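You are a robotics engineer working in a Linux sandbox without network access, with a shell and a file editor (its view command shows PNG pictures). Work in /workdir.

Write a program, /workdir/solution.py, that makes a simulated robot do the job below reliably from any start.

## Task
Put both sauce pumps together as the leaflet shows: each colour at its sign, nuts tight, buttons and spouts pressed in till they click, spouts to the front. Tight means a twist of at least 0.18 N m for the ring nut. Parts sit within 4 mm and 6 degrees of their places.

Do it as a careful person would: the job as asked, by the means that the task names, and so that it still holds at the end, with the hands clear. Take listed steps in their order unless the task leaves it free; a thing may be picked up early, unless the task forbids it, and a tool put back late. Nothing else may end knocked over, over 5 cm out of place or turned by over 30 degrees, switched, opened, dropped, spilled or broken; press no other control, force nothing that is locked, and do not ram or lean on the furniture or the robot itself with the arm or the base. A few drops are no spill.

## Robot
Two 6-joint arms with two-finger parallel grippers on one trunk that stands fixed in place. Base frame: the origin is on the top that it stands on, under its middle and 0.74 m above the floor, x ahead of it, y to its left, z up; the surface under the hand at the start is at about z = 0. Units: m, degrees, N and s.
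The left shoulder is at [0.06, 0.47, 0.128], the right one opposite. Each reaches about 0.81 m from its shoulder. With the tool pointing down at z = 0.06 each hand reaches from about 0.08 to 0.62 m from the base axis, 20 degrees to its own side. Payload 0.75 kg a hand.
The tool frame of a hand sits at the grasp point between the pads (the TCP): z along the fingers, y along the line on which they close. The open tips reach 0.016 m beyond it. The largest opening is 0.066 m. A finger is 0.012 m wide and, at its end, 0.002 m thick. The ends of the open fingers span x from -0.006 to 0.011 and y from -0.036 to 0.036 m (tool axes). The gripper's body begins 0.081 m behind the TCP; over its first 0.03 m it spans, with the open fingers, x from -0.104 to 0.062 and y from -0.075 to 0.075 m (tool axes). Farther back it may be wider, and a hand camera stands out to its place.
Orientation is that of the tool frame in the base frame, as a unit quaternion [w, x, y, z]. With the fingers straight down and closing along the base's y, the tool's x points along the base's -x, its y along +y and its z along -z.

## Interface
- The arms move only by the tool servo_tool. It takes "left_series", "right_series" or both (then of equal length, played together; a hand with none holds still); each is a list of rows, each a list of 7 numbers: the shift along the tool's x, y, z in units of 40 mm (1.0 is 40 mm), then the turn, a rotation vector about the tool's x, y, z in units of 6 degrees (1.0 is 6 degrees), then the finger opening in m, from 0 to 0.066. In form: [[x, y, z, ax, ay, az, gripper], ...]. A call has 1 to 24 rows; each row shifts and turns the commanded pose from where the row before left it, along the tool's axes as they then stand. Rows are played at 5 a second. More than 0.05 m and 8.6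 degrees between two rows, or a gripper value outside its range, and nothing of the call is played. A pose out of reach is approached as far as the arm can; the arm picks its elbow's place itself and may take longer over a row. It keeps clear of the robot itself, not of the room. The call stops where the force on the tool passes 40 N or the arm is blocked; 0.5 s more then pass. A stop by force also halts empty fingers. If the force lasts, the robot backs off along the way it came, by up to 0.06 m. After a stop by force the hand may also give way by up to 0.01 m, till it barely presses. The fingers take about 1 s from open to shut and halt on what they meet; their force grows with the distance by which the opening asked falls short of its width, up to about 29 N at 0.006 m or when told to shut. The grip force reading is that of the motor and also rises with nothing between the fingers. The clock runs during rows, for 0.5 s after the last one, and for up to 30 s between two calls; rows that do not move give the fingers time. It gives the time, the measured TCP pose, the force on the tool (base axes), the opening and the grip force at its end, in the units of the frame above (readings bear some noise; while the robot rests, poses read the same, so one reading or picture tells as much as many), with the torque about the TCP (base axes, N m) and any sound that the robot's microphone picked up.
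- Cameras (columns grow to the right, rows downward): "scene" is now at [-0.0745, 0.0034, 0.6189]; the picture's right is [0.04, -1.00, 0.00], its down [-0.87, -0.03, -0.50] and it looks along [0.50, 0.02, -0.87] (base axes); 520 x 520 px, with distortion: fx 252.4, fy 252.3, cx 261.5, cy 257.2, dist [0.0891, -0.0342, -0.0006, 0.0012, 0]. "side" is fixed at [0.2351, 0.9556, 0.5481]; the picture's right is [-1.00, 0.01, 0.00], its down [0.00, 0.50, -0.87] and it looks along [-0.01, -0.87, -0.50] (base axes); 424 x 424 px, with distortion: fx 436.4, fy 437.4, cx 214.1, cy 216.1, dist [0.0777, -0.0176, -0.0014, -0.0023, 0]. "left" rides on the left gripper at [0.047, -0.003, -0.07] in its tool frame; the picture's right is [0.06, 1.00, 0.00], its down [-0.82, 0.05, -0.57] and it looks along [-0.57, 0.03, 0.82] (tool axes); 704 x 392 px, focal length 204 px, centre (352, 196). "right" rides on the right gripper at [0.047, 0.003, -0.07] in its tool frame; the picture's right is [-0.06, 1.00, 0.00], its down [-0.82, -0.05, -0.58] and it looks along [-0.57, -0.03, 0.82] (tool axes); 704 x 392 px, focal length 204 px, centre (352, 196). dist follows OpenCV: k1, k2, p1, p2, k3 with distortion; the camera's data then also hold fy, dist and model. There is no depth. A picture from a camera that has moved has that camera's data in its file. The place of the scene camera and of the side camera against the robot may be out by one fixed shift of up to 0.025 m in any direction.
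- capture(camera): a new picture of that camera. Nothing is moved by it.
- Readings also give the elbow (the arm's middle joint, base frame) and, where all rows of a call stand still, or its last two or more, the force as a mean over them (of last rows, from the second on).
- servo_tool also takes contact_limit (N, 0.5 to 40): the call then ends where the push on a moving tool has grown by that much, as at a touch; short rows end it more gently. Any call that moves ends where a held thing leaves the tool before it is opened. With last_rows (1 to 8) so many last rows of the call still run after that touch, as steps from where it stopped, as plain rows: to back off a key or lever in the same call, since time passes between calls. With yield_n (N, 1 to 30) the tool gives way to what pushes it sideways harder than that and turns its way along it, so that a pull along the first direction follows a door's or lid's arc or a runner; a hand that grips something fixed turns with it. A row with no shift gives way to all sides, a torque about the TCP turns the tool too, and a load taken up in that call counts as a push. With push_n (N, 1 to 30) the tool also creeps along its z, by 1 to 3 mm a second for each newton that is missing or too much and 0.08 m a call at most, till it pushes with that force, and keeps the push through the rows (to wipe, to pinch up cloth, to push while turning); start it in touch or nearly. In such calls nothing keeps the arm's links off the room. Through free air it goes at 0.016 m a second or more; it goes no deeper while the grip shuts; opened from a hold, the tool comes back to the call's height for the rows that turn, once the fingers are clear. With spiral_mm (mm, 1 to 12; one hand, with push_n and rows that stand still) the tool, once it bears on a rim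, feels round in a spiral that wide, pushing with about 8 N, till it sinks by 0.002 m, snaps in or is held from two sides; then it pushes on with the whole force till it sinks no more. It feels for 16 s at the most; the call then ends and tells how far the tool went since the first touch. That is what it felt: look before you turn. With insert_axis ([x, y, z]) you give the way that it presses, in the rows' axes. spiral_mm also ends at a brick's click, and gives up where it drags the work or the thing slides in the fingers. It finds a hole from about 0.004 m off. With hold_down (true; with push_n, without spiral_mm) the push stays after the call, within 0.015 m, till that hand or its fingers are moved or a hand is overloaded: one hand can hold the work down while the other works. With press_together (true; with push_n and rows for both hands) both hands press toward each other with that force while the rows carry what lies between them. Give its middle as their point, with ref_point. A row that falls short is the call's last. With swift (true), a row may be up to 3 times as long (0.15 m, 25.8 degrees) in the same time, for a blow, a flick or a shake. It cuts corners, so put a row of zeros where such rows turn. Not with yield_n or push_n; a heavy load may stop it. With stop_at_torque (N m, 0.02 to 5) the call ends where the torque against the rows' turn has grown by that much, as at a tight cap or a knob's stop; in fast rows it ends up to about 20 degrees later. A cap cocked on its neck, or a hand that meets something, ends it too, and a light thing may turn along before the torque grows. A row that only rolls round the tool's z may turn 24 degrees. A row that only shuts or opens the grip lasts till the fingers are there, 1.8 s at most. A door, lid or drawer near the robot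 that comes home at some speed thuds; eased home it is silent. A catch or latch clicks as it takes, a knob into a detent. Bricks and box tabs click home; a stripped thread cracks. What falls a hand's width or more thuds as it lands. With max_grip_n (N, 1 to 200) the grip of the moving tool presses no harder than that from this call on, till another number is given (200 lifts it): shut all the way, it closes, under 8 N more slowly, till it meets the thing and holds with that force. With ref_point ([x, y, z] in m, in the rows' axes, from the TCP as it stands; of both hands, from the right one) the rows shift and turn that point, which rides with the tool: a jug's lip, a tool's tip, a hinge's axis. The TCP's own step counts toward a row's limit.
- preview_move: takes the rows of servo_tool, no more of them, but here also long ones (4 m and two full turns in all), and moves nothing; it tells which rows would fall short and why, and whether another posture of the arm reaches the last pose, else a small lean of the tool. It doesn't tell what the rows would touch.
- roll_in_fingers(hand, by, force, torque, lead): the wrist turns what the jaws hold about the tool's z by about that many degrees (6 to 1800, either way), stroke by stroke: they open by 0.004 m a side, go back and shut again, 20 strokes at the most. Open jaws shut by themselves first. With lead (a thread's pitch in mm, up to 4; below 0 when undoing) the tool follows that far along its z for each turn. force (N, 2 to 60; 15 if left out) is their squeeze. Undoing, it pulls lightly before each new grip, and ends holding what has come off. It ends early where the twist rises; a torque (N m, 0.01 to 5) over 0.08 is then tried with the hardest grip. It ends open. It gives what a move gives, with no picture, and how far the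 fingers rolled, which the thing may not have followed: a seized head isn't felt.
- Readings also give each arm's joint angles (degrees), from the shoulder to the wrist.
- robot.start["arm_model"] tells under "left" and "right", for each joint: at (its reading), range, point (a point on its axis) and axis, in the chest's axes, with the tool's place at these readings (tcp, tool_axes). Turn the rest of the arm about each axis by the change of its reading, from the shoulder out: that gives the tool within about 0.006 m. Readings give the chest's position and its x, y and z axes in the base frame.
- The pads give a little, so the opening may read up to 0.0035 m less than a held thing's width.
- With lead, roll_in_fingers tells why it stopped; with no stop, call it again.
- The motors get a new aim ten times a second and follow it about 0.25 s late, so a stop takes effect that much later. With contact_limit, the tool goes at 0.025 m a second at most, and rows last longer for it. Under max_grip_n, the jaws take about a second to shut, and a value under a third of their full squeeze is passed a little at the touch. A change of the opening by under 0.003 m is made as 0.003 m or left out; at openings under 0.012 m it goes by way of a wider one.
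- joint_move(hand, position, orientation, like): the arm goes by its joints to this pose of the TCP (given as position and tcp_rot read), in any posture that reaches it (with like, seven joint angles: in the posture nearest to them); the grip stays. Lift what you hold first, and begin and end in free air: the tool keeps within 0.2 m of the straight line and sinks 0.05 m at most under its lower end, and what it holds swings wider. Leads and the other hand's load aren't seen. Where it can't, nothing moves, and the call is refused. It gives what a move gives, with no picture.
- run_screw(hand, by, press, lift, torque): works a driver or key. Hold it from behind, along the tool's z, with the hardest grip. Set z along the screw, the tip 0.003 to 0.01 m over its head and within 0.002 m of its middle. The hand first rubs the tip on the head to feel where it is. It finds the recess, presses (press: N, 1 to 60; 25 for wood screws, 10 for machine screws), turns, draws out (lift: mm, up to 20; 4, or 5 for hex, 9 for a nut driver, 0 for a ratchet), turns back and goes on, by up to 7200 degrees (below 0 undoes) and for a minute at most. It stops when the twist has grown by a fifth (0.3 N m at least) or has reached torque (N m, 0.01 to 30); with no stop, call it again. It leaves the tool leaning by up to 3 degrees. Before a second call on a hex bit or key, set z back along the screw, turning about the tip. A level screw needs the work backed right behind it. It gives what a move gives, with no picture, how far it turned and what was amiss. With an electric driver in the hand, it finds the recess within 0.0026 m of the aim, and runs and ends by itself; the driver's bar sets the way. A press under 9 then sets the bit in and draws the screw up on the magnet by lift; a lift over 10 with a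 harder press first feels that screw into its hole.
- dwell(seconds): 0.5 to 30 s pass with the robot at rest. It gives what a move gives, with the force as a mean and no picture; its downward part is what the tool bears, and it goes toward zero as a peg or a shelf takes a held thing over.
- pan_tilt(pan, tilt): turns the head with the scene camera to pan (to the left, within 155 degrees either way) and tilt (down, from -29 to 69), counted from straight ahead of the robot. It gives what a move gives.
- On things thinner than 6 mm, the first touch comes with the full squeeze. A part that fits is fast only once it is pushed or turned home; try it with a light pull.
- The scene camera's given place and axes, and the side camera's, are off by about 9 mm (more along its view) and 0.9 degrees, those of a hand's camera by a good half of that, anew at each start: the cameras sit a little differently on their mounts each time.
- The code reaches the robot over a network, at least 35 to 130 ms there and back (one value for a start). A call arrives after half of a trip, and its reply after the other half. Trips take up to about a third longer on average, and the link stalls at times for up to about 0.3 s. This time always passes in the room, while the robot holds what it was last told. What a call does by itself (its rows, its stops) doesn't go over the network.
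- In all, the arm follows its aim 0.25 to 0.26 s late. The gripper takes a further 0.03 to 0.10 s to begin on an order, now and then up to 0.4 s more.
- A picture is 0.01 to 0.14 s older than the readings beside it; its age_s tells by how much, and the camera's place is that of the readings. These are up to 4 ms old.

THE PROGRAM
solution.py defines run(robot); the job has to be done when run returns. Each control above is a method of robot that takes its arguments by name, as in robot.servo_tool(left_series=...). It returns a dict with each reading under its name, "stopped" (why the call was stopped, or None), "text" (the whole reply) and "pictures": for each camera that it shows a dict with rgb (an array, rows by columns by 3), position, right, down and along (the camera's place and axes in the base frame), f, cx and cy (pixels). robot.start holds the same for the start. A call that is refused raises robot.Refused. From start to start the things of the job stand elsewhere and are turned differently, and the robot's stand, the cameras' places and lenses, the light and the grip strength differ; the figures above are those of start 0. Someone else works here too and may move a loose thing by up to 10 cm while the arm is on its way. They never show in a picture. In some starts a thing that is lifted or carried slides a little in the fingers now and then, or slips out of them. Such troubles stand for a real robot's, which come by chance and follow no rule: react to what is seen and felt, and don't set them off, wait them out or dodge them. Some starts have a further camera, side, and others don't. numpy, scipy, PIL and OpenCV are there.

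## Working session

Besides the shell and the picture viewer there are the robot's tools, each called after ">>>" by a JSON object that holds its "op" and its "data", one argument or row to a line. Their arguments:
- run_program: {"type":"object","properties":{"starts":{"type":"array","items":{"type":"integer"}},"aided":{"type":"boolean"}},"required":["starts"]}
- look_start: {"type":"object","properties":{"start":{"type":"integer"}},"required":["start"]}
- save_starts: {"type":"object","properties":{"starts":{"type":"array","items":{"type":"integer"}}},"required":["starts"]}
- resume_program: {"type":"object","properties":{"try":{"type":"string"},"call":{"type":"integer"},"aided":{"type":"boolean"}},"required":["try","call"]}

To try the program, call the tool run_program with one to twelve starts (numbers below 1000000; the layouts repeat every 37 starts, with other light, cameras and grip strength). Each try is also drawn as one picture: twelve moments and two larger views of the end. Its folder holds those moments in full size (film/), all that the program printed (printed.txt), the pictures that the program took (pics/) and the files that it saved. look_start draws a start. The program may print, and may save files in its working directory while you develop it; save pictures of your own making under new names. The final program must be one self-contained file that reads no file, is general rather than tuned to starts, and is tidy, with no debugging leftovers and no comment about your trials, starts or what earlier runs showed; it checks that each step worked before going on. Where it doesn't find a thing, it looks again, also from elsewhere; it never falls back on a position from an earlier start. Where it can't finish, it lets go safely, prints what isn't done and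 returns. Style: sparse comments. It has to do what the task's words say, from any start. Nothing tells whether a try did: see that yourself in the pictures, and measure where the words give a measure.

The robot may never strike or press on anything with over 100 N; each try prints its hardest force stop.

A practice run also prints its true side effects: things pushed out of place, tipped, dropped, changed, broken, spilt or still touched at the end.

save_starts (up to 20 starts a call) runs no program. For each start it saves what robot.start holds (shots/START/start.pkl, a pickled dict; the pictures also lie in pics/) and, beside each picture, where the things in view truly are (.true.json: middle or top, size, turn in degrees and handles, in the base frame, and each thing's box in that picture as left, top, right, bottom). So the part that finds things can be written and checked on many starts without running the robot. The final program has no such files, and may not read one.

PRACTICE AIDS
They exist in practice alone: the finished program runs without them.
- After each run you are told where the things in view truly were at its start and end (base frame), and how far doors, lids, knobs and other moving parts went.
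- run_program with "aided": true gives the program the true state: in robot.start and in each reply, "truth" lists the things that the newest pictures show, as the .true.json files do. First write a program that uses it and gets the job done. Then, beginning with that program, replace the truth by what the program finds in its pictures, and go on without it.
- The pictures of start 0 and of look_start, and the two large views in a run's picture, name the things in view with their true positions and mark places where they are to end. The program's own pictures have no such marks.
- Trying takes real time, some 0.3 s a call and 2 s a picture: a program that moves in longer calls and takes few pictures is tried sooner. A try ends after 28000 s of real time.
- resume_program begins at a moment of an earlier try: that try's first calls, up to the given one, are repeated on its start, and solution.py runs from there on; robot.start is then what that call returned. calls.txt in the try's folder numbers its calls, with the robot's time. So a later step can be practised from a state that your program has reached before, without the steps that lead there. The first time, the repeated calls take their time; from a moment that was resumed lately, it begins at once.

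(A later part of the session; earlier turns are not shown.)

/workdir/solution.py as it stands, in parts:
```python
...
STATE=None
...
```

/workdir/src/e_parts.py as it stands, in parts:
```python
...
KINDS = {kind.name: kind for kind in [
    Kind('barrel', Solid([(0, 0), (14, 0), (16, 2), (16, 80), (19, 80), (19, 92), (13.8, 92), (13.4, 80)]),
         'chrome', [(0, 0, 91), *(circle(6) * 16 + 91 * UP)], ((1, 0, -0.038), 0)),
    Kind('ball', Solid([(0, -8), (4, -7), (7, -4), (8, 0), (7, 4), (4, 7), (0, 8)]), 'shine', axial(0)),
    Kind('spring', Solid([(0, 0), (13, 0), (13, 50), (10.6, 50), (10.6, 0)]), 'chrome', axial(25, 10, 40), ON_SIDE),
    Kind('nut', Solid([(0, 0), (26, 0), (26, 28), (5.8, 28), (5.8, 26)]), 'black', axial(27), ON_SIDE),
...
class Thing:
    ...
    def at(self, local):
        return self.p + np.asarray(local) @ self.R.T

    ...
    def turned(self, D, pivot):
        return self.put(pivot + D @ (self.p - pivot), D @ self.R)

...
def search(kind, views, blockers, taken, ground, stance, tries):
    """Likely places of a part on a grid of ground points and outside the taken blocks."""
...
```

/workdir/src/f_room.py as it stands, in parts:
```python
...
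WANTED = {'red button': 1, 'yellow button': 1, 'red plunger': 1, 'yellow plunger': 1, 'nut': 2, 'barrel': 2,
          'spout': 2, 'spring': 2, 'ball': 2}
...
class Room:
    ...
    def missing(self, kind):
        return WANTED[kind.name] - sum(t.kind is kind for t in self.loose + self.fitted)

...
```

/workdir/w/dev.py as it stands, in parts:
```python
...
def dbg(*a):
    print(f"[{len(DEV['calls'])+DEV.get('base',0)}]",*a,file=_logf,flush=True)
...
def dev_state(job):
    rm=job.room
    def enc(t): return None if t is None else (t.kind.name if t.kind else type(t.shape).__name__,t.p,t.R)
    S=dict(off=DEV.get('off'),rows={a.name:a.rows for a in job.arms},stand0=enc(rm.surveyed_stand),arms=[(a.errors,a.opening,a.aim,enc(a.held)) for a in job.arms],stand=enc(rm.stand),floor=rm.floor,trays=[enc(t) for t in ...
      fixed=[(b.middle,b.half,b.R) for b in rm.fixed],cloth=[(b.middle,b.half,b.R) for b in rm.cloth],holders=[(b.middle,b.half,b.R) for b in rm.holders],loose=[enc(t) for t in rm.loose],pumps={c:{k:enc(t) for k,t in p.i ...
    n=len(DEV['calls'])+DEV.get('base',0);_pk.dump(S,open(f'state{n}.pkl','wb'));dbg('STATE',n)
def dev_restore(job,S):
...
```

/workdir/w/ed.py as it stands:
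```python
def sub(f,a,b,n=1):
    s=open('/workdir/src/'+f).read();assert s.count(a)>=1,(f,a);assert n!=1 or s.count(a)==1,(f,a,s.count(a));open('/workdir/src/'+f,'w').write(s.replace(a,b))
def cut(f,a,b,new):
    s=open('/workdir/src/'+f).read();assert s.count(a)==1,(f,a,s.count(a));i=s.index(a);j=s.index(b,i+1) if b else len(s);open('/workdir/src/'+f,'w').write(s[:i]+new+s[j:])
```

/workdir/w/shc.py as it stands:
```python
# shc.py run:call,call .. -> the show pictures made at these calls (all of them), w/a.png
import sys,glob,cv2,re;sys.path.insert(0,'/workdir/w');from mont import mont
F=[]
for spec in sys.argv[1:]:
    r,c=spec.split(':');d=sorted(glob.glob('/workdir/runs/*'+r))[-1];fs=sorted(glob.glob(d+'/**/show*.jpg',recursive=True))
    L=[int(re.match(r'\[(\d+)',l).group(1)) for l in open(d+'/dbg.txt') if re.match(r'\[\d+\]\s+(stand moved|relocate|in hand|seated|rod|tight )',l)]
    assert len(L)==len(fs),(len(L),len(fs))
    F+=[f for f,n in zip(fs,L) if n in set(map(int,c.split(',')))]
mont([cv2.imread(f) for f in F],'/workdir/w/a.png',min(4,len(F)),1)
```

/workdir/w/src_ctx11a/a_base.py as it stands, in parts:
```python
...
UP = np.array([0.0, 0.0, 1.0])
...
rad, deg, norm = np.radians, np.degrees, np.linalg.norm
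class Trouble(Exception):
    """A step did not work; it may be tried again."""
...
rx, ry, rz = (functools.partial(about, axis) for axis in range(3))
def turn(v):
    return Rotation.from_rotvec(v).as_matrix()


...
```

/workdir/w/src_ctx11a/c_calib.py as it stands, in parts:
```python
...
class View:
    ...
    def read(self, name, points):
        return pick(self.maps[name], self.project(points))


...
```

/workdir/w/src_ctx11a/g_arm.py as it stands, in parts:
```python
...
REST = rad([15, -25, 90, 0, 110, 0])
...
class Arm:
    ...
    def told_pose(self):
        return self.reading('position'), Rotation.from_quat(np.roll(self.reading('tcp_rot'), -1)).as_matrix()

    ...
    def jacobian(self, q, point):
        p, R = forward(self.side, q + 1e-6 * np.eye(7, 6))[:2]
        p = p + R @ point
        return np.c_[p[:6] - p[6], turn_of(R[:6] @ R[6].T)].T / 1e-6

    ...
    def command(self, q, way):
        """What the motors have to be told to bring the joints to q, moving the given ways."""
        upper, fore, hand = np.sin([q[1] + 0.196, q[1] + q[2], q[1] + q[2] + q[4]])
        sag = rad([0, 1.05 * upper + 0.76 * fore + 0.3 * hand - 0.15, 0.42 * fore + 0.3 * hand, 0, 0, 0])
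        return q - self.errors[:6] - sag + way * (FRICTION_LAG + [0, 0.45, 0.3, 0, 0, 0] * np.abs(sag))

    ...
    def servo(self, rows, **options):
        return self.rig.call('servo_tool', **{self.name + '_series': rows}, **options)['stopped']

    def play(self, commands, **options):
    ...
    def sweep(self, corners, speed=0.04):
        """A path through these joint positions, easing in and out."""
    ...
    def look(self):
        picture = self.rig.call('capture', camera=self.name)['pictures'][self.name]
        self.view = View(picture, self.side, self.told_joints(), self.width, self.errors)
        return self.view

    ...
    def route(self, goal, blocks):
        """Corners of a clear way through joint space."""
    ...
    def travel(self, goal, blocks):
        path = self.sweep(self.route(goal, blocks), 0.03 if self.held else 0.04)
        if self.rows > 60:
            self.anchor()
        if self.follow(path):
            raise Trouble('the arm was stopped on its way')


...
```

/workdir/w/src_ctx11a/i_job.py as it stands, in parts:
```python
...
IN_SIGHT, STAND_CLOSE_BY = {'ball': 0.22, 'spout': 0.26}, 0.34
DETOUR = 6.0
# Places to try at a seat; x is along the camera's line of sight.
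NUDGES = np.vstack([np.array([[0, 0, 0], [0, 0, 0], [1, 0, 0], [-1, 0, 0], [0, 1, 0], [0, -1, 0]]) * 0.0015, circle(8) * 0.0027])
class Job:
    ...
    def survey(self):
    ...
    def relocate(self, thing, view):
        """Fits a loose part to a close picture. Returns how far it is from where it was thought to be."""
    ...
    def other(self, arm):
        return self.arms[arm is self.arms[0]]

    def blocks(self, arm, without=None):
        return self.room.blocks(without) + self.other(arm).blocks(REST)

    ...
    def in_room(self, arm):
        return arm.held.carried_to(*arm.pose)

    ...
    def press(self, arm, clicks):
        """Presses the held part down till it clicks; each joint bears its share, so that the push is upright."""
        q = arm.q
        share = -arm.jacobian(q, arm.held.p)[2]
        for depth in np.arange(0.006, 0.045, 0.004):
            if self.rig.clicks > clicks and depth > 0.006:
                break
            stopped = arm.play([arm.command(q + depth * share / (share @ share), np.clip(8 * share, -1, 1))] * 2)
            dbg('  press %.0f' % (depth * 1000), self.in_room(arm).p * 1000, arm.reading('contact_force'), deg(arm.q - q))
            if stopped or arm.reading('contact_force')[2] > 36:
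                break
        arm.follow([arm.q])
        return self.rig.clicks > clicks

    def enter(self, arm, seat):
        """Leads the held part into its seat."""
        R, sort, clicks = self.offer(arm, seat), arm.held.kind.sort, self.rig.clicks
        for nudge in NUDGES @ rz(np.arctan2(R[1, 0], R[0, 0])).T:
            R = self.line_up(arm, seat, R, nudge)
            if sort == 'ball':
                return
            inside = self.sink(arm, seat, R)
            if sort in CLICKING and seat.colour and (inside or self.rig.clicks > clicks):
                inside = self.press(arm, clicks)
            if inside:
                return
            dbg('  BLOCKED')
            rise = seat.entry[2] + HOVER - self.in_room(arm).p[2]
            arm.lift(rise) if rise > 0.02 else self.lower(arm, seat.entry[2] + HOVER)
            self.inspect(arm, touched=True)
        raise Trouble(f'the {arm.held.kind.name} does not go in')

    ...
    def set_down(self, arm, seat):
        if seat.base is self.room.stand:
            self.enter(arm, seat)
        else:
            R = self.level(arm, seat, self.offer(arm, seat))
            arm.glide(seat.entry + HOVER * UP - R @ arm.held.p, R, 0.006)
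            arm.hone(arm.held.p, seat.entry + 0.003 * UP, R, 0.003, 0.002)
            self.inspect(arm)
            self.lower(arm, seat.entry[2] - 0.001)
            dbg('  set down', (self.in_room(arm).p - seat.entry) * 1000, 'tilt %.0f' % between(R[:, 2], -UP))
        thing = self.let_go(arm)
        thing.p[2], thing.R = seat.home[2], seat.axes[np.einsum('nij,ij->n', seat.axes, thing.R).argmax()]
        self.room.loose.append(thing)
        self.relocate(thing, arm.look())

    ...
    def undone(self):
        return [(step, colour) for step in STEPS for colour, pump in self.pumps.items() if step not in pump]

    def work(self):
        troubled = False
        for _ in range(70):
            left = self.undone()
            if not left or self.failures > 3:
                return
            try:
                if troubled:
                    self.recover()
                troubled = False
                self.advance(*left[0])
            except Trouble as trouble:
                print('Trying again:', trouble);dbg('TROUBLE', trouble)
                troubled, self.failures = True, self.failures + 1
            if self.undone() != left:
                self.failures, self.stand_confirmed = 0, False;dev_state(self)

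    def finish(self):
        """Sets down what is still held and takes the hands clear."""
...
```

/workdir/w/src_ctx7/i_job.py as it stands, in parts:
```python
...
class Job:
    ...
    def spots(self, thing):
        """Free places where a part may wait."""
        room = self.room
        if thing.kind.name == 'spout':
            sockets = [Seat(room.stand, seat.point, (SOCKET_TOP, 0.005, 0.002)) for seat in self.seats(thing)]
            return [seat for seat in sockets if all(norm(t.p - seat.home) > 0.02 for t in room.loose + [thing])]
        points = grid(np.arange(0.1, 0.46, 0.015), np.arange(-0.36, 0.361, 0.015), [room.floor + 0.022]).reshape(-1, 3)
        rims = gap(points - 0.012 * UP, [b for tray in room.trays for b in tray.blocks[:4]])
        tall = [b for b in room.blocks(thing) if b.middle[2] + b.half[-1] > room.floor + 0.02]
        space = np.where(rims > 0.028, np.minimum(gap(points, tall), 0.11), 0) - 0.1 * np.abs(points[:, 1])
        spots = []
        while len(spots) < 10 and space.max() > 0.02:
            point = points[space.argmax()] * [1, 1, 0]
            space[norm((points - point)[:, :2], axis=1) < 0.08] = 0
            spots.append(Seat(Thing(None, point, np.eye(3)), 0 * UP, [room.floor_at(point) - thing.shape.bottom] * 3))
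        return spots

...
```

View /workdir/w/a.png

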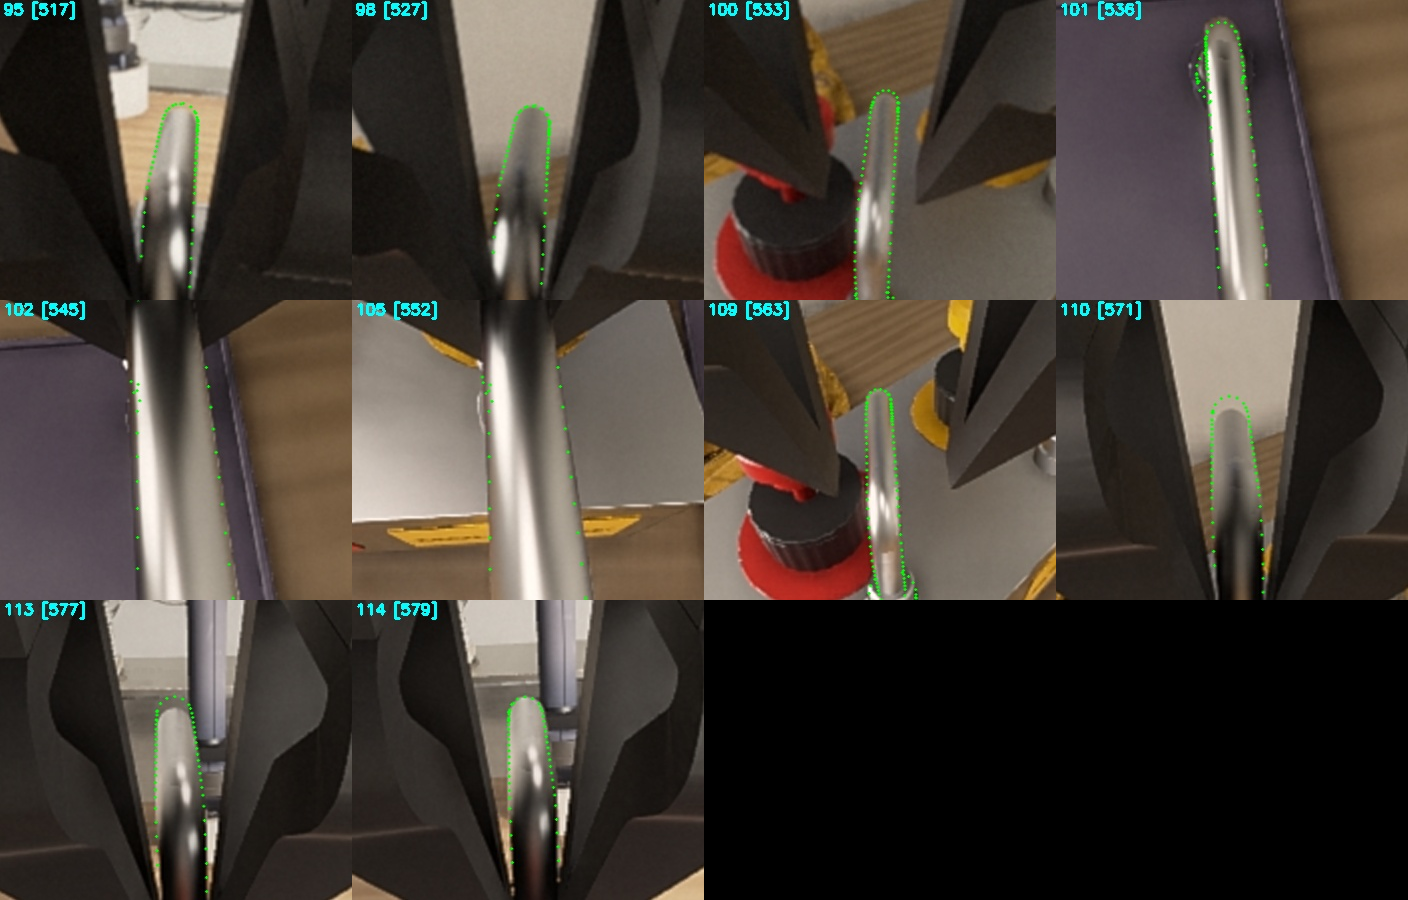

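```bash
cd /workdir; python3 - <<'X'
import glob,re
for f in sorted(glob.glob('/workdir/runs/03[0-5]_*/dbg.txt')+glob.glob('/workdir/runs/02[789]_*/dbg.txt')):
    L=open(f).read().split('\n')
    for i,l in enumerate(L):
        if re.search(r'take \w+ spout .* 0\.1\d\]',l):
            print(f.split('/')[-2],l)
            for x in L[i+1:i+22]:
                if 'STEP' in x: break
                if re.search('miss|in hand|press|BLOCK',x): print('     ',re.sub(r'\s+',' ',x)[:125])
X
python3 - <<'X'
import glob,re,collections
c=collections.Counter()
for f in sorted(glob.glob('/workdir/runs/03[0-5]_*/dbg.txt')+glob.glob('/workdir/runs/02[789]_*/dbg.txt')):
    L=open(f).read().split('\n');s=None
    for l in L:
        m=re.search(r'STEP (\w+)',l)
        if m: s=m.group(1)
        m=re.search(r'press (\d+)',l)
        if m: last=int(m.group(1))
        if 'seated' in l and s in('spout','button'): c[s,last]+=1
print(sorted(c.items()))
X
```

```text
029_start25 [611] take right spout tilt 8 [ 0.26 -0.05  0.13] 
      [619] miss [-0.25 -0.89 0.48] width 9.6 ERR -3,-0,3 t0/5
      [622] in hand [-0.26 -0.09 0.03] [-0.11 -0.17 -0.26] score 0.35 width 9.6 ERR -1,1,3 t0/5
      [625] in hand [-0.27 -0.03 0.03] [ 0.09 -0.16 0.48] score 0.36 width 9.6 ERR 1,-0,3 t2/7
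      [628] in hand [-0.33 0.01 0.04] [ 0.06 -0.18 0.54] score 0.31 width 9.6 ERR 0,-0,3 t0/5
      [631] in hand [-0.57 -0.06 0.08] [ 0.11 -0.38 0.69] score 0.34 width 9.6 ERR 1,0,2 t2/4
      [632] press 6 [254.9 -48.04 126.1 ] [ 0.2 -0.6 10.6] [ 0.02 0.01 0.17 -0.11 -0.03 0.05]
      [633] press 10 [253.89 -48.18 125.45] [ 3. 7.3 17.4] [ 0.06 0.01 0.31 0.01 -0.04 0.07]
      [634] press 14 [253.7 -48.54 121.68] [-1.7 -4. 10.8] [ 0.06 0.27 0.63 0.01 -0.27 0.05]
      [635] press 18 [254.73 -49.22 120.02] [-4.4 -7.7 10.8] [-0.07 0.51 0.57 -0.05 -0.18 -0. ]
032_start45 [607] take right spout tilt 8 [ 0.29 -0.09  0.13] 
      [614] miss [ 0.48 -0.01 -1.5 ] width 9.7 ERR -5,4,3 t0/5
      [617] in hand [-0.09 0.21 0.01] [ 0.03 -0.16 -0.16] score 0.24 width 9.5 ERR -5,4,3 t0/5
      [621] in hand [ 0.15 0.17 -0.02] [0.21 0.19 0.31] score 0.23 width 9.5 ERR 5,1,2 t3/7
      [626] in hand [ 0.25 0.02 -0.04] [-0.1 0.47 -1.51] score 0.25 width 9.5 ERR 6,-0,2 t0/5
      [628] in hand MOVED [-1.09 -0.11 7.04] [ 0.13 -3.28 -0.72] score 0.33 width 9.5 ERR 5,1,-2 t4/6
      [629] press 6 [291.57 -88.65 121.48] [ 0.9 2.1 12.3] [ 0.03 0.1 0.07 -0.03 -0.11 0.01]
      [630] press 10 [291.65 -88.66 121.3 ] [ 6.1 8.6 20.7] [ 0.02 0.11 0.07 -0.03 -0.12 0. ]
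      [631] press 14 [292.04 -88.97 120.35] [ 0.4 -0.4 15.5] [-0.03 0.15 0.21 -0.04 -0.24 0.02]
      [632] press 18 [292. -89.19 119.82] [ 5.9 6.3 23.5] [-0.07 0.15 0.32 0. -0.3 0. ]
      [633] press 22 [292.08 -89.28 119.32] [ 2.7 1.8 22.7] [-0.08 0.14 0.42 -0.01 -0.4 0.04]
      [634] press 26 [291.56 -89.52 117.39] [ 0.4 1.4 22.3] [-0.07 0.34 0.51 0.05 -0.39 0.04]
      [635] press 30 [290.75 -89.77 114.53] [ 5.9 9.8 26.7] [-0.06 0.49 0.85 0.14 -0.61 0.03]
      [636] press 34 [290.47 -89.95 112.74] [ 1.6 0.5 24.2] [-0.07 0.57 1.08 0.19 -0.78 0.02]
      [637] press 38 [290.49 -89.89 112.5 ] [ 2.5 4.9 28.8] [-0.09 0.58 1.11 0.23 -0.82 0.06]
      [638] press 42 [290.46 -89.88 112.34] [ 1.5 2.1 29.6] [-0.13 0.62 1.08 0.31 -0.79 0.04]
      [639] BLOCKED
      [641] in hand MOVED [-0.47 -0.19 0.07] [-0.18 -0.52 -0.09] score 0.26 width 9.5 ERR 3,0,-4 t3/5
035_start21 [561] take right spout tilt 8 [ 0.29 -0.03  0.13] 
      [568] miss [-0.12 -0.49 0.27] width 9.5 ERR -5,3,4 t0/5
      [571] in hand [-0.16 0.02 0.02] [-0.01 -0.24 0.22] score 0.25 width 9.5 ERR -3,4,4 t0/5
      [574] in hand [-0.12 0.03 0.01] [-0.03 -0.01 0.12] score 0.28 width 9.5 ERR 6,-1,4 t2/7
      [577] in hand [ 0.08 0.01 -0.01] [0.13 0.01 0.5 ] score 0.28 width 9.5 ERR 6,-1,4 t0/6
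      [579] in hand MOVED [-0.06 -0.47 5.21] [-0.09 0.17 -0.02] score 0.37 width 9.5 ERR 5,-1,0 t1/8
      [580] press 6 [296.99 -29.23 125.22] [10.7 15. 22.1] [ 0.02 -0.22 0.58 -0.1 -0.42 0.03]
      [581] press 10 [296.84 -29.31 125.14] [ 1.9 3.1 15.2] [-0.01 -0.22 0.62 -0.01 -0.41 -0.03]
      [582] press 14 [296.87 -29.47 125.03] [ 0.5 1.5 17.2] [-0. -0.25 0.68 -0.06 -0.44 -0.04]
      [583] press 18 [296.83 -29.52 124.79] [ 3.2 5.1 20.9] [-0.08 -0.21 0.67 0.09 -0.41 -0.06]
      [584] press 22 [296.72 -29.77 122.76] [ 5.1 8.2 23. ] [-0.08 -0.08 0.86 0.09 -0.51 -0.02]
      [585] press 26 [296.57 -29.86 120.13] [ 1.2 1.9 18.3] [-0.08 0.12 1.02 0.11 -0.62 0.02]
      [586] press 30 [296.44 -29.92 119.77] [-2.1 -4.5 18.6] [-0.14 0.14 1.08 0.25 -0.64 0. ]
      [587] press 34 [296.54 -29.86 119.57] [ 6.2 10.4 28.9] [-0.17 0.14 1.11 0.3 -0.69 -0.01]
      [588] press 38 [296.63 -29.77 119.16] [ 3.7 4.7 27.9] [-0.18 0.2 1.09 0.3 -0.7 -0.02]
      [589] press 42 [299.27 -30.4 116.17] [6. 9.7 5.4] [-0.4 0.3 1.48 0.13 -1.21 -0.22]
[(('button', 6), 53), (('button', 10), 16), (('button', 14), 2), (('button', 18), 1), (('spout', 6), 5), (('spout', 10), 13), (('spout', 14), 12), (('spout', 18), 8), (('spout', 22), 11), (('spout', 26), 13), (('spout', 30), 2), (('spout', 34), 3), (('spout', 42), 1)]
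```

```bash
cd /workdir; export OMP_NUM_THREADS=1; python3 - <<'X'
exec(open('/workdir/w/ed.py').read())
sub('i_job.py',"""        self.room.loose.append(thing)
        self.relocate(thing, arm.look())""","""        if thing.kind.name == 'spout':
            thing = thing.turned(turn(thing.R[:, 1] * SPOUT_SAG), thing.at(0.006 * UP))
        self.room.loose.append(thing)
        self.relocate(thing, arm.look())""")
sub('i_job.py',"DETOUR = 6.0\n","DETOUR, SPOUT_SAG = 6.0, rad(5)\n")
sub('i_job.py',"for nudge in NUDGES @ rz(","for nudge in NUDGES[:None if sort in ('button', 'nut') else 6] @ rz(")
X
awk '/STEP button/{f=1} f{print}' runs/035_start23/dbg.txt | cut -c1-170 | head -60; grep -h -B6 -A12 "left the tool\|has left" runs/035_start22/dbg.txt runs/035_start30/dbg.txt | cut -c1-260 | head -60
```

```text
[442] STEP button red 0.9 [0.9, 0.2]
[442] take left red button tilt 15 [0.29 0.26 0.01] 
[444]   relocate [-0.02 -0.07 -0.03] score 0.54
[447]   miss [ 0.25  0.46 -0.91] width 36.4 ERR -1,1,-0 t0/0
[450]   in hand [ 0.03  0.01 -0.01] [-0.06  0.    0.02] score 0.46 width 36.4 ERR -1,0,-0 t0/0
[452]   in hand MOVED [-2.04 -0.09  2.58] [-0.   -5.67  0.  ] score 0.33 width 36.0 ERR 2,-1,0 t6/2
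[452]   stand moved [ 0.11 -0.54 -0.56] 0.2 score 0.53 n 100
[452] TROUBLE the seat is out of reach
[456]   in hand [-2.08 -0.14  2.6 ] [ 0.03 -5.35  0.  ] score 0.37 width 36.0 ERR 0,-0,-1 t3/1
[458]   in hand [-1.88 -0.19  2.57] [ 0.06 -5.   -0.01] score 0.38 width 36.0 ERR 0,-0,-1 t0/5
[459]   set down [-1.55  1.49 -0.55] tilt 10
[462]   relocate [-2.45  1.77 -0.12] score 0.53
[462] STEP button red 0.9 [0.2, 0.9]
[462] take left red button tilt 15 [0.34 0.29 0.01] 
[464]   relocate [-0.11 -0.26 -0.12] score 0.54
[470]   miss [ 0.93 -0.26  1.62] width 36.0 ERR -1,2,0 t0/0
[473]   in hand [ 0.4  -0.02 -0.08] [ 0.01  0.67 -0.01] score 0.41 width 36.0 ERR -1,1,-0 t0/0
[475]   in hand [ 0.08  0.02 -0.02] [-0.06  0.23 -0.01] score 0.36 width 36.0 ERR 1,2,0 t2/3
[475]   stand moved [ 0.1  -0.38 -0.47] 0.1 score 0.51 n 96
[479]   hone [-0.41  0.14  0.29] lean 0.3
[480]   in hand [ 0.27 -0.01 -0.06] [-0.03  0.48  0.01] score 0.35 width 36.0 ERR 1,1,1 t0/0
[482]   in hand [ 0.04 -0.04 -0.  ] [0.   0.17 0.  ] score 0.38 width 36.0 ERR 1,1,0 t1/1
[482]   sunk [ 0.86  1.29 -6.58] [ -7.6  18.2 -11.1]
[483]   EXTRA {'heard': 'snap'}
[483]   press 6 [255.1  -72.11 173.98] [ 2.6 -8.   9.4] [ 0.08 -0.2   1.11 -0.05 -0.8  -0.01]
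[487]   stand moved [ 0.25 -0.75 -0.33] 0.1 score 0.48 n 97
[487]   seated red button 2.20
[487]    T red pump button [251. -73. 188.] tilt 0 dyaw 125 stand [221. -19.  71.] 134.0
[487] STATE 487
[487] STEP button yellow 0.2 [0.2]
[487] take right yellow button tilt 1 [ 0.3  -0.31  0.01] 
[490]   relocate [ 0.48 -0.26  0.05] score 0.55
[495]   miss [-1.   -0.25 -1.16] width 36.4 ERR 1,3,0 t0/0
[498]   in hand [-0.06 -0.01  0.  ] [-0.04 -0.16 -0.  ] score 0.47 width 36.4 ERR 1,2,-0 t0/0
[500]   in hand [ 0.29 -0.01 -0.  ] [-0.01  0.25  0.02] score 0.33 width 36.4 ERR 1,2,0 t1/2
[500]   stand moved [ 0.45  0.52 -0.41] -0.1 score 0.57 n 137
[503]   hone [-0.09 -0.2  -0.09] lean 0.1
[504]   in hand [ 0.22 -0.04  0.  ] [0.03 0.17 0.01] score 0.35 width 36.4 ERR 1,0,0 t0/0
[506]   in hand [0.32 0.02 0.01] [-0.01  0.34  0.02] score 0.41 width 36.4 ERR 1,1,0 t1/2
[506]   sunk [-0.06 -0.78 -8.24] [ 2.7 10.2  3.9]
[507]   EXTRA {'heard': 'snap'}
[507]   press 6 [172.28  13.39 174.52] [0.5 0.  9.1] [-0.   -0.01  0.43 -0.12 -0.3   0.03]
[511]   stand moved [ 0.43 -0.35 -0.47] -0.1 score 0.58 n 180
[511]   seated yellow button 2.34
[511]    T yellow pump button [168.  13. 188.] tilt 0 dyaw -164 stand [221. -19.  71.] 134.0
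[511] STATE 511
[511] STEP spout red 2.4 [2.4, 2.4, 1.5, 0.5]
[511] take right spout tilt 2 [ 0.43 -0.39  0.01] 
[513]   relocate [-1.49 -1.19 -0.09] score 0.52
[518]   miss [ 0.59 -0.65  0.73] width 9.5 ERR -0,1,-1 t1/1
[521]   in hand [ 0.01 -0.05  0.  ] [0.   0.14 0.02] score 0.32 width 9.5 ERR 1,2,-0 t1/2
[524]   in hand [-0.07 -0.05 -0.  ] [-0.02 -0.05  0.05] score 0.30 width 9.5 ERR -0,1,-0 t11/11
[524]   stand moved [-0.18  0.41 -0.33] -0.1 score 0.53 n 159
[526]   hone [-0.06  0.18  0.11] lean 0.6
[527]   in hand MOVED [-0.17 -0.51 18.99] [-0.05 -0.07  0.54] score 0.32 width 9.5 ERR 0,1,-20 t0/3
[531]   hone [-0.38  0.08  2.31] lean 0.8
[532]   in hand [-0.16 -0.75 18.99] [-0.03 -0.02  0.77] score 0.36 width 9.5 ERR -0,0,-19 t0/3
[534]   in hand [-0.45 -0.93 18.98] [ 0.09 -0.25  0.82] score 0.35 width 9.5 ERR -1,1,-19 t2/4
[534]   sunk [ 0.3   0.78 -9.53] [1.9 1.7 0.2]
[535]   press 6 [295.44 -31.82 120.82] [-0.9 -1.5  3.3] [ 0.02  0.9  -0.05  0.05  0.05 -0.04]
[74] SURVEY {} but73 but80 plu62 plu58 nut60 nut57 bar69 bar55 spo56 spo48 spr51 spr36 bal64 bal49
[74] STATE 74
[74] STEP barrel red 0.5 [0.9, 0.5, 0.5, 0.5]
[74] take left barrel tilt 0 [0.41 0.44 0.01] 
[77]   relocate [ 0.23 -0.12  0.19] score 0.57
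[82]   miss [ 0.15 -0.01 -0.22] width 36.5 ERR -1,2,-3 t0/0
[84]   STOP servo_tool stopped in row 6 (left hand): the held thing left the tool; the commanded pose is now the measured one
[84]   EXTRA {'stopped in row 6 (left hand)': 'the held thing left the tool; the commanded pose is now the measured one'}
[84] TROUBLE the barrel has left the fingers
[162] LOOKED 34 {} but71 but76 plu59 plu59 nut61 nut55 bar69 bar55 spo55 spo45 spr52 spr38 bal63 bal45
[162] STEP barrel red 0.5 [0.9, 0.5, 0.5, 0.5]
[162] take left barrel tilt 0 [0.41 0.44 0.01] 
[165]   relocate [-0.02  0.07  0.19] score 0.58
[170]   miss [-0.55  0.74  0.21] width 35.8 ERR -1,1,-3 t0/0
[173]   in hand [ 0.07  0.02 -0.  ] [ 0.04 -0.   -0.  ] score 0.45 width 35.8 ERR -1,2,-3 t0/0
[175]   in hand [ 0.9  -0.04 -0.01] [-0.    0.35 -0.02] score 0.41 width 35.8 ERR -0,2,0 t2/3
[175]   stand moved [-0.25  0.14 -0.36] -0.2 score 0.71 n 298
[178]   hone [ 0.02 -0.14  1.53] lean 0.3
[179]   in hand [ 0.78 -0.05  0.01] [-0.02  0.07 -0.03] score 0.42 width 35.8 ERR -0,2,1 t0/0
[181]   in hand [ 0.86 -0.11  0.04] [ 0.07  0.12 -0.04] score 0.42 width 35.8 ERR -0,2,1 t2/3
[181]   sunk [ -0.85   0.46 -11.02] [ 1.4 -3.2 -0.3]
--
[98] STATE 98
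[98] STEP barrel red 0.5 [0.5]
[98] take right barrel tilt 0 [ 0.36 -0.21  0.01] 
[102]   relocate [-0.05 -0.3   0.19] score 0.58
[108]   miss [-0.19  0.39  1.01] width 36.7 ERR -1,1,0 t0/0
[111]   in hand MOVED [ 0.07  0.43 15.27] [-0.12  0.07  0.01] score 0.46 width 35.7 ERR -2,0,1 t0/1
[112]   STOP servo_tool stopped in row 14 (right hand): the held thing left the tool; the commanded pose is now the measured one
[112]   EXTRA {'heard': 'thud, thud', 'stopped in row 14 (right hand)': 'the held thing left the tool; the commanded pose is now the measured one'}
[112] TROUBLE the arm was stopped on its way
[198] SEEK barrel [ 0.5  -0.04  0.02] 3 ['barrel']
[206] SEEK barrel [ 0.53 -0.09  0.01] 3 ['barrel']
[213] SEEK barrel [ 0.39 -0.43  0.02] 3 ['barrel']
[213] LOOKED 34 {} but63 but67 plu59(t97 [ 496. -175.   12.] ERR 0,-1,-2 t97/99) plu60 nut57 nut53 spo48 spo44 spr33 spr31 bal51 bal44 bar55(t87 [ 384. -241.   25.] ERR -2,-2,1 t87/88)
[213] DETOUR? inf 2.8
[213] STEP barrel red 2.8 [inf]
[213] take right barrel tilt 11 [ 0.38 -0.24  0.02] lying
[217]   relocate [-0.58  0.31  0.26] score 0.48
[222]   miss [ 0.47 -0.4  -0.48] width 36.7 ERR -2,-2,1 t87/88
[225]   in hand [-0.26 -0.12  0.61] [ 0.02 -0.44 -0.1 ] score 0.43 width 36.7 ERR -2,-2,1 t86/88
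[228]   in hand [-0.14  0.09  0.53] [-0.   -0.32  0.07] score 0.32 width 36.7 ERR -0,-2,-0 t2/3
```

```bash
cd /workdir; awk '/\[535\]/{f=1} f{print}' runs/035_start23/dbg.txt | cut -c1-150 | head -14; python3 w/shc.py 035_start23:513,521,524,527,532,534,450,452,456; grep -H "MOVED" runs/03[2-5]*/dbg.txt | sed 's/runs.//; s/dbg.txt//; s/  */ /g' | cut -c1-150
```

```text
[535]   press 6 [295.44 -31.82 120.82] [-0.9 -1.5  3.3] [ 0.02  0.9  -0.05  0.05  0.05 -0.04]
[536]   press 10 [294.7  -33.79 115.68] [-0.5  0.1  4.1] [ 0.01  1.08  0.65  0.   -0.13  0.  ]
[537]   press 14 [294.73 -33.39 114.94] [2.8 5.6 8.6] [ 0.    1.08  0.8   0.06 -0.34  0.  ]
[538]   press 18 [294.36 -33.31 113.86] [ -6.7 -12.3   1.4] [ 0.05  1.29  0.66  0.05 -0.2  -0.05]
[539]   press 22 [293.17 -34.61 106.6 ] [1.2 4.  7.7] [ 0.08  1.79  1.24  0.08 -0.38 -0.03]
[540]   press 26 [292.72 -35.05 106.17] [ -7.6 -14.7   1.1] [ 0.11  2.04  0.91  0.07  0.02 -0.02]
[541]   press 30 [292.72 -35.05 106.08] [-0.6  1.5 11.6] [ 0.11  2.05  0.92  0.07  0.02 -0.02]
[542]   EXTRA {'heard': 'snap'}
[542]   press 34 [292.25 -36.18 104.94] [ 7.2 12.6 22.4] [ 0.09  2.09  1.09  0.08  0.12 -0.03]
[546]   stand moved [-0.41  0.17 -0.12] -0.1 score 0.50 n 121
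[546]   seated spout 1.61
[546]    T spout [317.  -9. 162.] tilt 0 dyaw 2 stand [221. -19.  71.] 134.0
[546] STATE 546
[546] STEP spout yellow 0.5 [0.5]
032_start19/:[596] in hand MOVED [ 3.84 0.02 -1.36] [ 0.17 5.72 -0.37] score 0.48 width 9.6 ERR 0,-0,0 t6/7
032_start24/:[350] in hand MOVED [-0.69 -0.26 4.59] [-0.03 -2.75 -0.02] score 0.39 width 49.9 ERR -1,1,-2 t0/2
032_start45/:[628] in hand MOVED [-1.09 -0.11 7.04] [ 0.13 -3.28 -0.72] score 0.33 width 9.5 ERR 5,1,-2 t4/6
032_start45/:[641] in hand MOVED [-0.47 -0.19 0.07] [-0.18 -0.52 -0.09] score 0.26 width 9.5 ERR 3,0,-4 t3/5
032_start45/:[647] in hand MOVED [0.47 0.38 4.79] [ 0.19 -0.3 0.73] score 0.32 width 9.5 ERR 4,-0,-9 t4/5
033_start24/:[719] in hand MOVED [ 6.61 0. -3.07] [-0.62 12.07 -1.97] score 0.34 width 9.5 ERR -2,-1,-0 t13/12
034_start12/:[503] in hand MOVED [ 2.02 0.34 -5.59] [0.16 5.69 0.45] score 0.33 width 9.5 ERR -0,-1,-0 t6/3
034_start20/:[200] in hand MOVED [ 0.87 -0.14 12.08] [-0. -0. 0.] score 0.33 width 24.6 ERR -1,1,-11 t0/0
034_start20/:[274] in hand MOVED [-1.09 -0.41 5.31] [-0.04 -0.11 0.04] score 0.54 width 51.1 ERR 0,0,-2 t0/0
034_start35/:[379] in hand MOVED [0.29 0.28 6.31] [-0.06 0.23 -0. ] score 0.48 width 50.0 ERR -3,1,-2 t0/1
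035_start21/:[579] in hand MOVED [-0.06 -0.47 5.21] [-0.09 0.17 -0.02] score 0.37 width 9.5 ERR 5,-1,0 t1/8
035_start23/:[452] in hand MOVED [-2.04 -0.09 2.58] [-0. -5.67 0. ] score 0.33 width 36.0 ERR 2,-1,0 t6/2
035_start23/:[527] in hand MOVED [-0.17 -0.51 18.99] [-0.05 -0.07 0.54] score 0.32 width 9.5 ERR 0,1,-20 t0/3
035_start30/:[111] in hand MOVED [ 0.07 0.43 15.27] [-0.12 0.07 0.01] score 0.46 width 35.7 ERR -2,0,1 t0/1
035_start30/:[253] in hand MOVED [3.5 1.31 4.78] [-0.79 3.23 0.56] score 0.44 width 36.0 ERR -1,-2,-4 t5/2
035_start66/:[332] in hand MOVED [0.83 0.21 5.2 ] [-0.06 0.33 0.04] score 0.29 width 8.6 ERR -6,-3,-5 t3/11
035_start66/:[349] in hand MOVED [1.16 0.86 0.12] [-0.26 1.01 0.12] score 0.27 width 8.6 ERR -5,-1,0 t1/11
```

View /workdir/w/a.png

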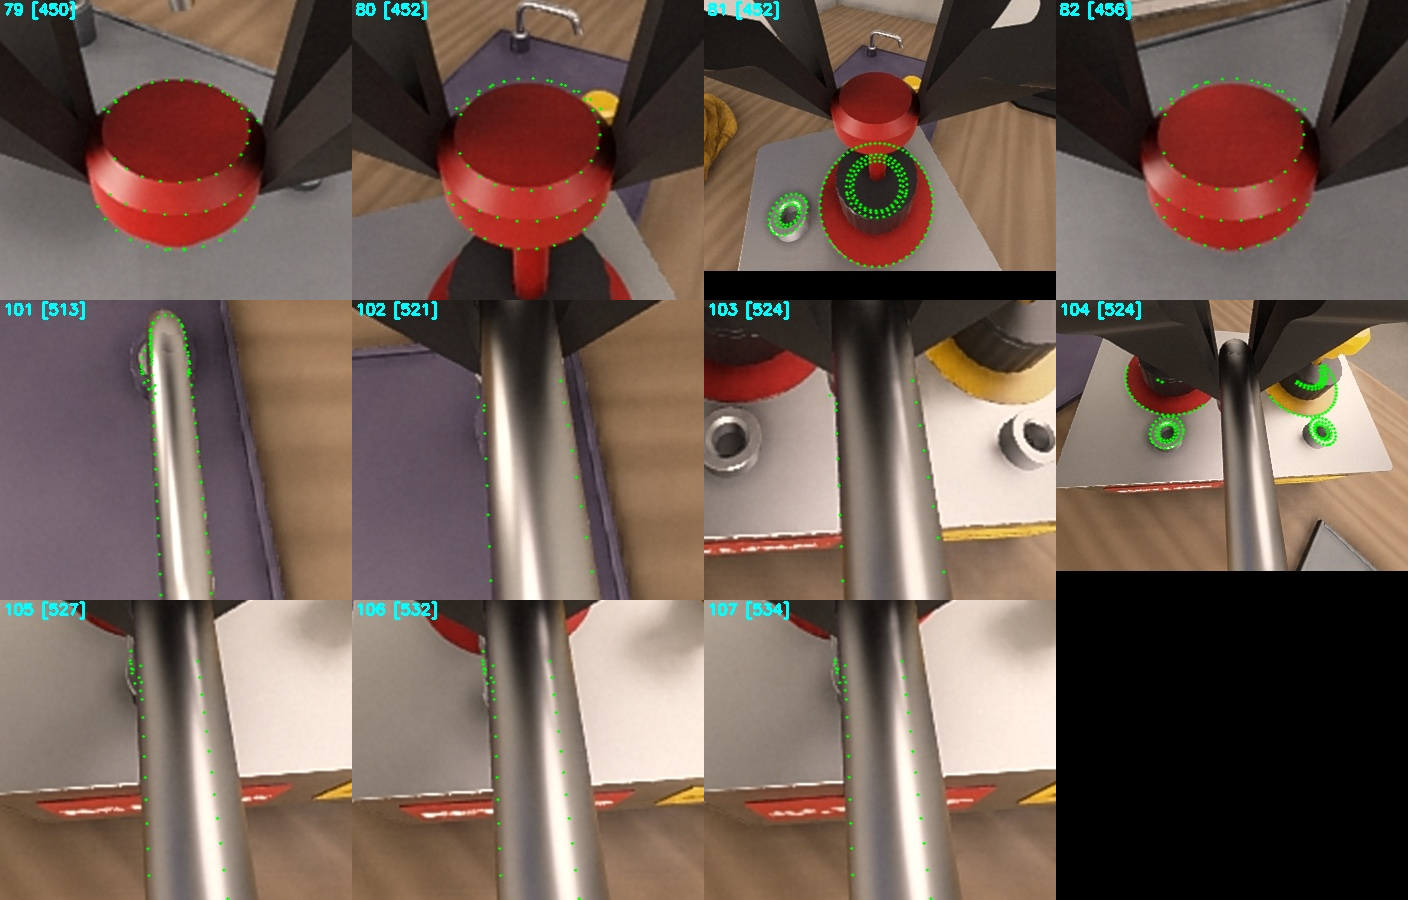

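```bash
cd /workdir; export OMP_NUM_THREADS=1; python3 - <<'X'
exec(open('/workdir/w/ed.py').read())
sub('i_job.py',"""        q = arm.q
        share = -arm.jacobian(q, arm.held.p)[2]
        for depth in np.arange(0.006, 0.045, 0.004):
            if self.rig.clicks > clicks and depth > 0.006:
                break
""","""        q, start = arm.q, self.in_room(arm).p[2]
        share = -arm.jacobian(q, arm.held.p)[2]
        for depth in np.arange(0.006, 0.065, 0.004):
            if self.rig.clicks > clicks and depth > 0.006 or depth > 0.038 + start - self.in_room(arm).p[2]:
                break
""")
X
cat > w/e_6.py <<'X'


def main(robot):
    job=Job(robot)
    rng=np.random.default_rng(int(np.asarray(robot.start['pictures']['left']['rgb'],int).sum()) if not STATE else 1)
    plan={s:(0 if rng.random()<0.4 else rng.uniform(.15,.8)) for s in DROPS(rng)}
    dbg('PLAN',plan)
    _go=Job.go
    def go(self,arm,q):
        if arm.held and arm.held.kind.sort in plan and np.isfinite(q).all():
            if np.abs(self.other(arm).q-REST).max()>0.15: self.other(arm).travel(REST,self.room.blocks()+arm.blocks(arm.q))
            when=plan.pop(arm.held.kind.sort);path=arm.sweep(arm.route(q,self.blocks(arm)),0.03);k=int(when*len(path))
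            if k: arm.play([arm.command(x,0) for x in path[:k]])
            dbg('FORCED DROP',arm.held.kind.name,self.in_room(arm).p)
            arm.servo([[0.]*6+[min(arm.width+0.008,0.066)]]*3);arm.servo([[0.]*7]*3)
            arm.aim,arm.rows=arm.told_pose(),np.inf
            raise Trouble('forced')
        return _go(self,arm,q)
    Job.go=go
    if STATE: dev_restore(job,STATE)
    else: job.survey();dbg('SURVEY',{k:job.room.missing(KINDS[k]) for k in WANTED if job.room.missing(KINDS[k])},' '.join('%s%d'%(t.kind.sort[:3],t.score*100) for t in job.room.loose));dev_state(job)
    job.work();job.finish()
    dbg('DONE',job.rig.reply['clock'],job.undone());print('UNDONE',job.undone()[:1])
DROPS=lambda rng:['nut','button','spout']
X
sed -i 's/self.failures > 3/self.failures > 4/' src/i_job.py; bash w/build.sh w/e_6.py; cat w/sum.sh
```

```text
#!/bin/bash
# sum.sh 028 -> notable lines of each try
cd /workdir; for d in runs/$1_start*; do echo "== $d"; grep -hE "TROUBLE|MOVED|BLOCKED|STOP |LOOKED|DETOUR|hidden|Traceback|Error|DONE|MEM|SURVEY" $d/dbg.txt | grep -v "torque" | cut -c1-${2:-150}; echo "seated:" $(grep -h "seated" $d/dbg.txt | sed -E 's/.*seated (red |yellow )?([a-z]{3})[a-z]* ([0-9.]+).*/\2\3/'); echo "stand min:" $(grep -h "stand moved" $d/dbg.txt | sed -E 's/.*score ([0-9.]+) n ([0-9]+)/\1,\2/' | sort | head -4) "seeks" $(grep -c SEEK $d/dbg.txt); done
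```

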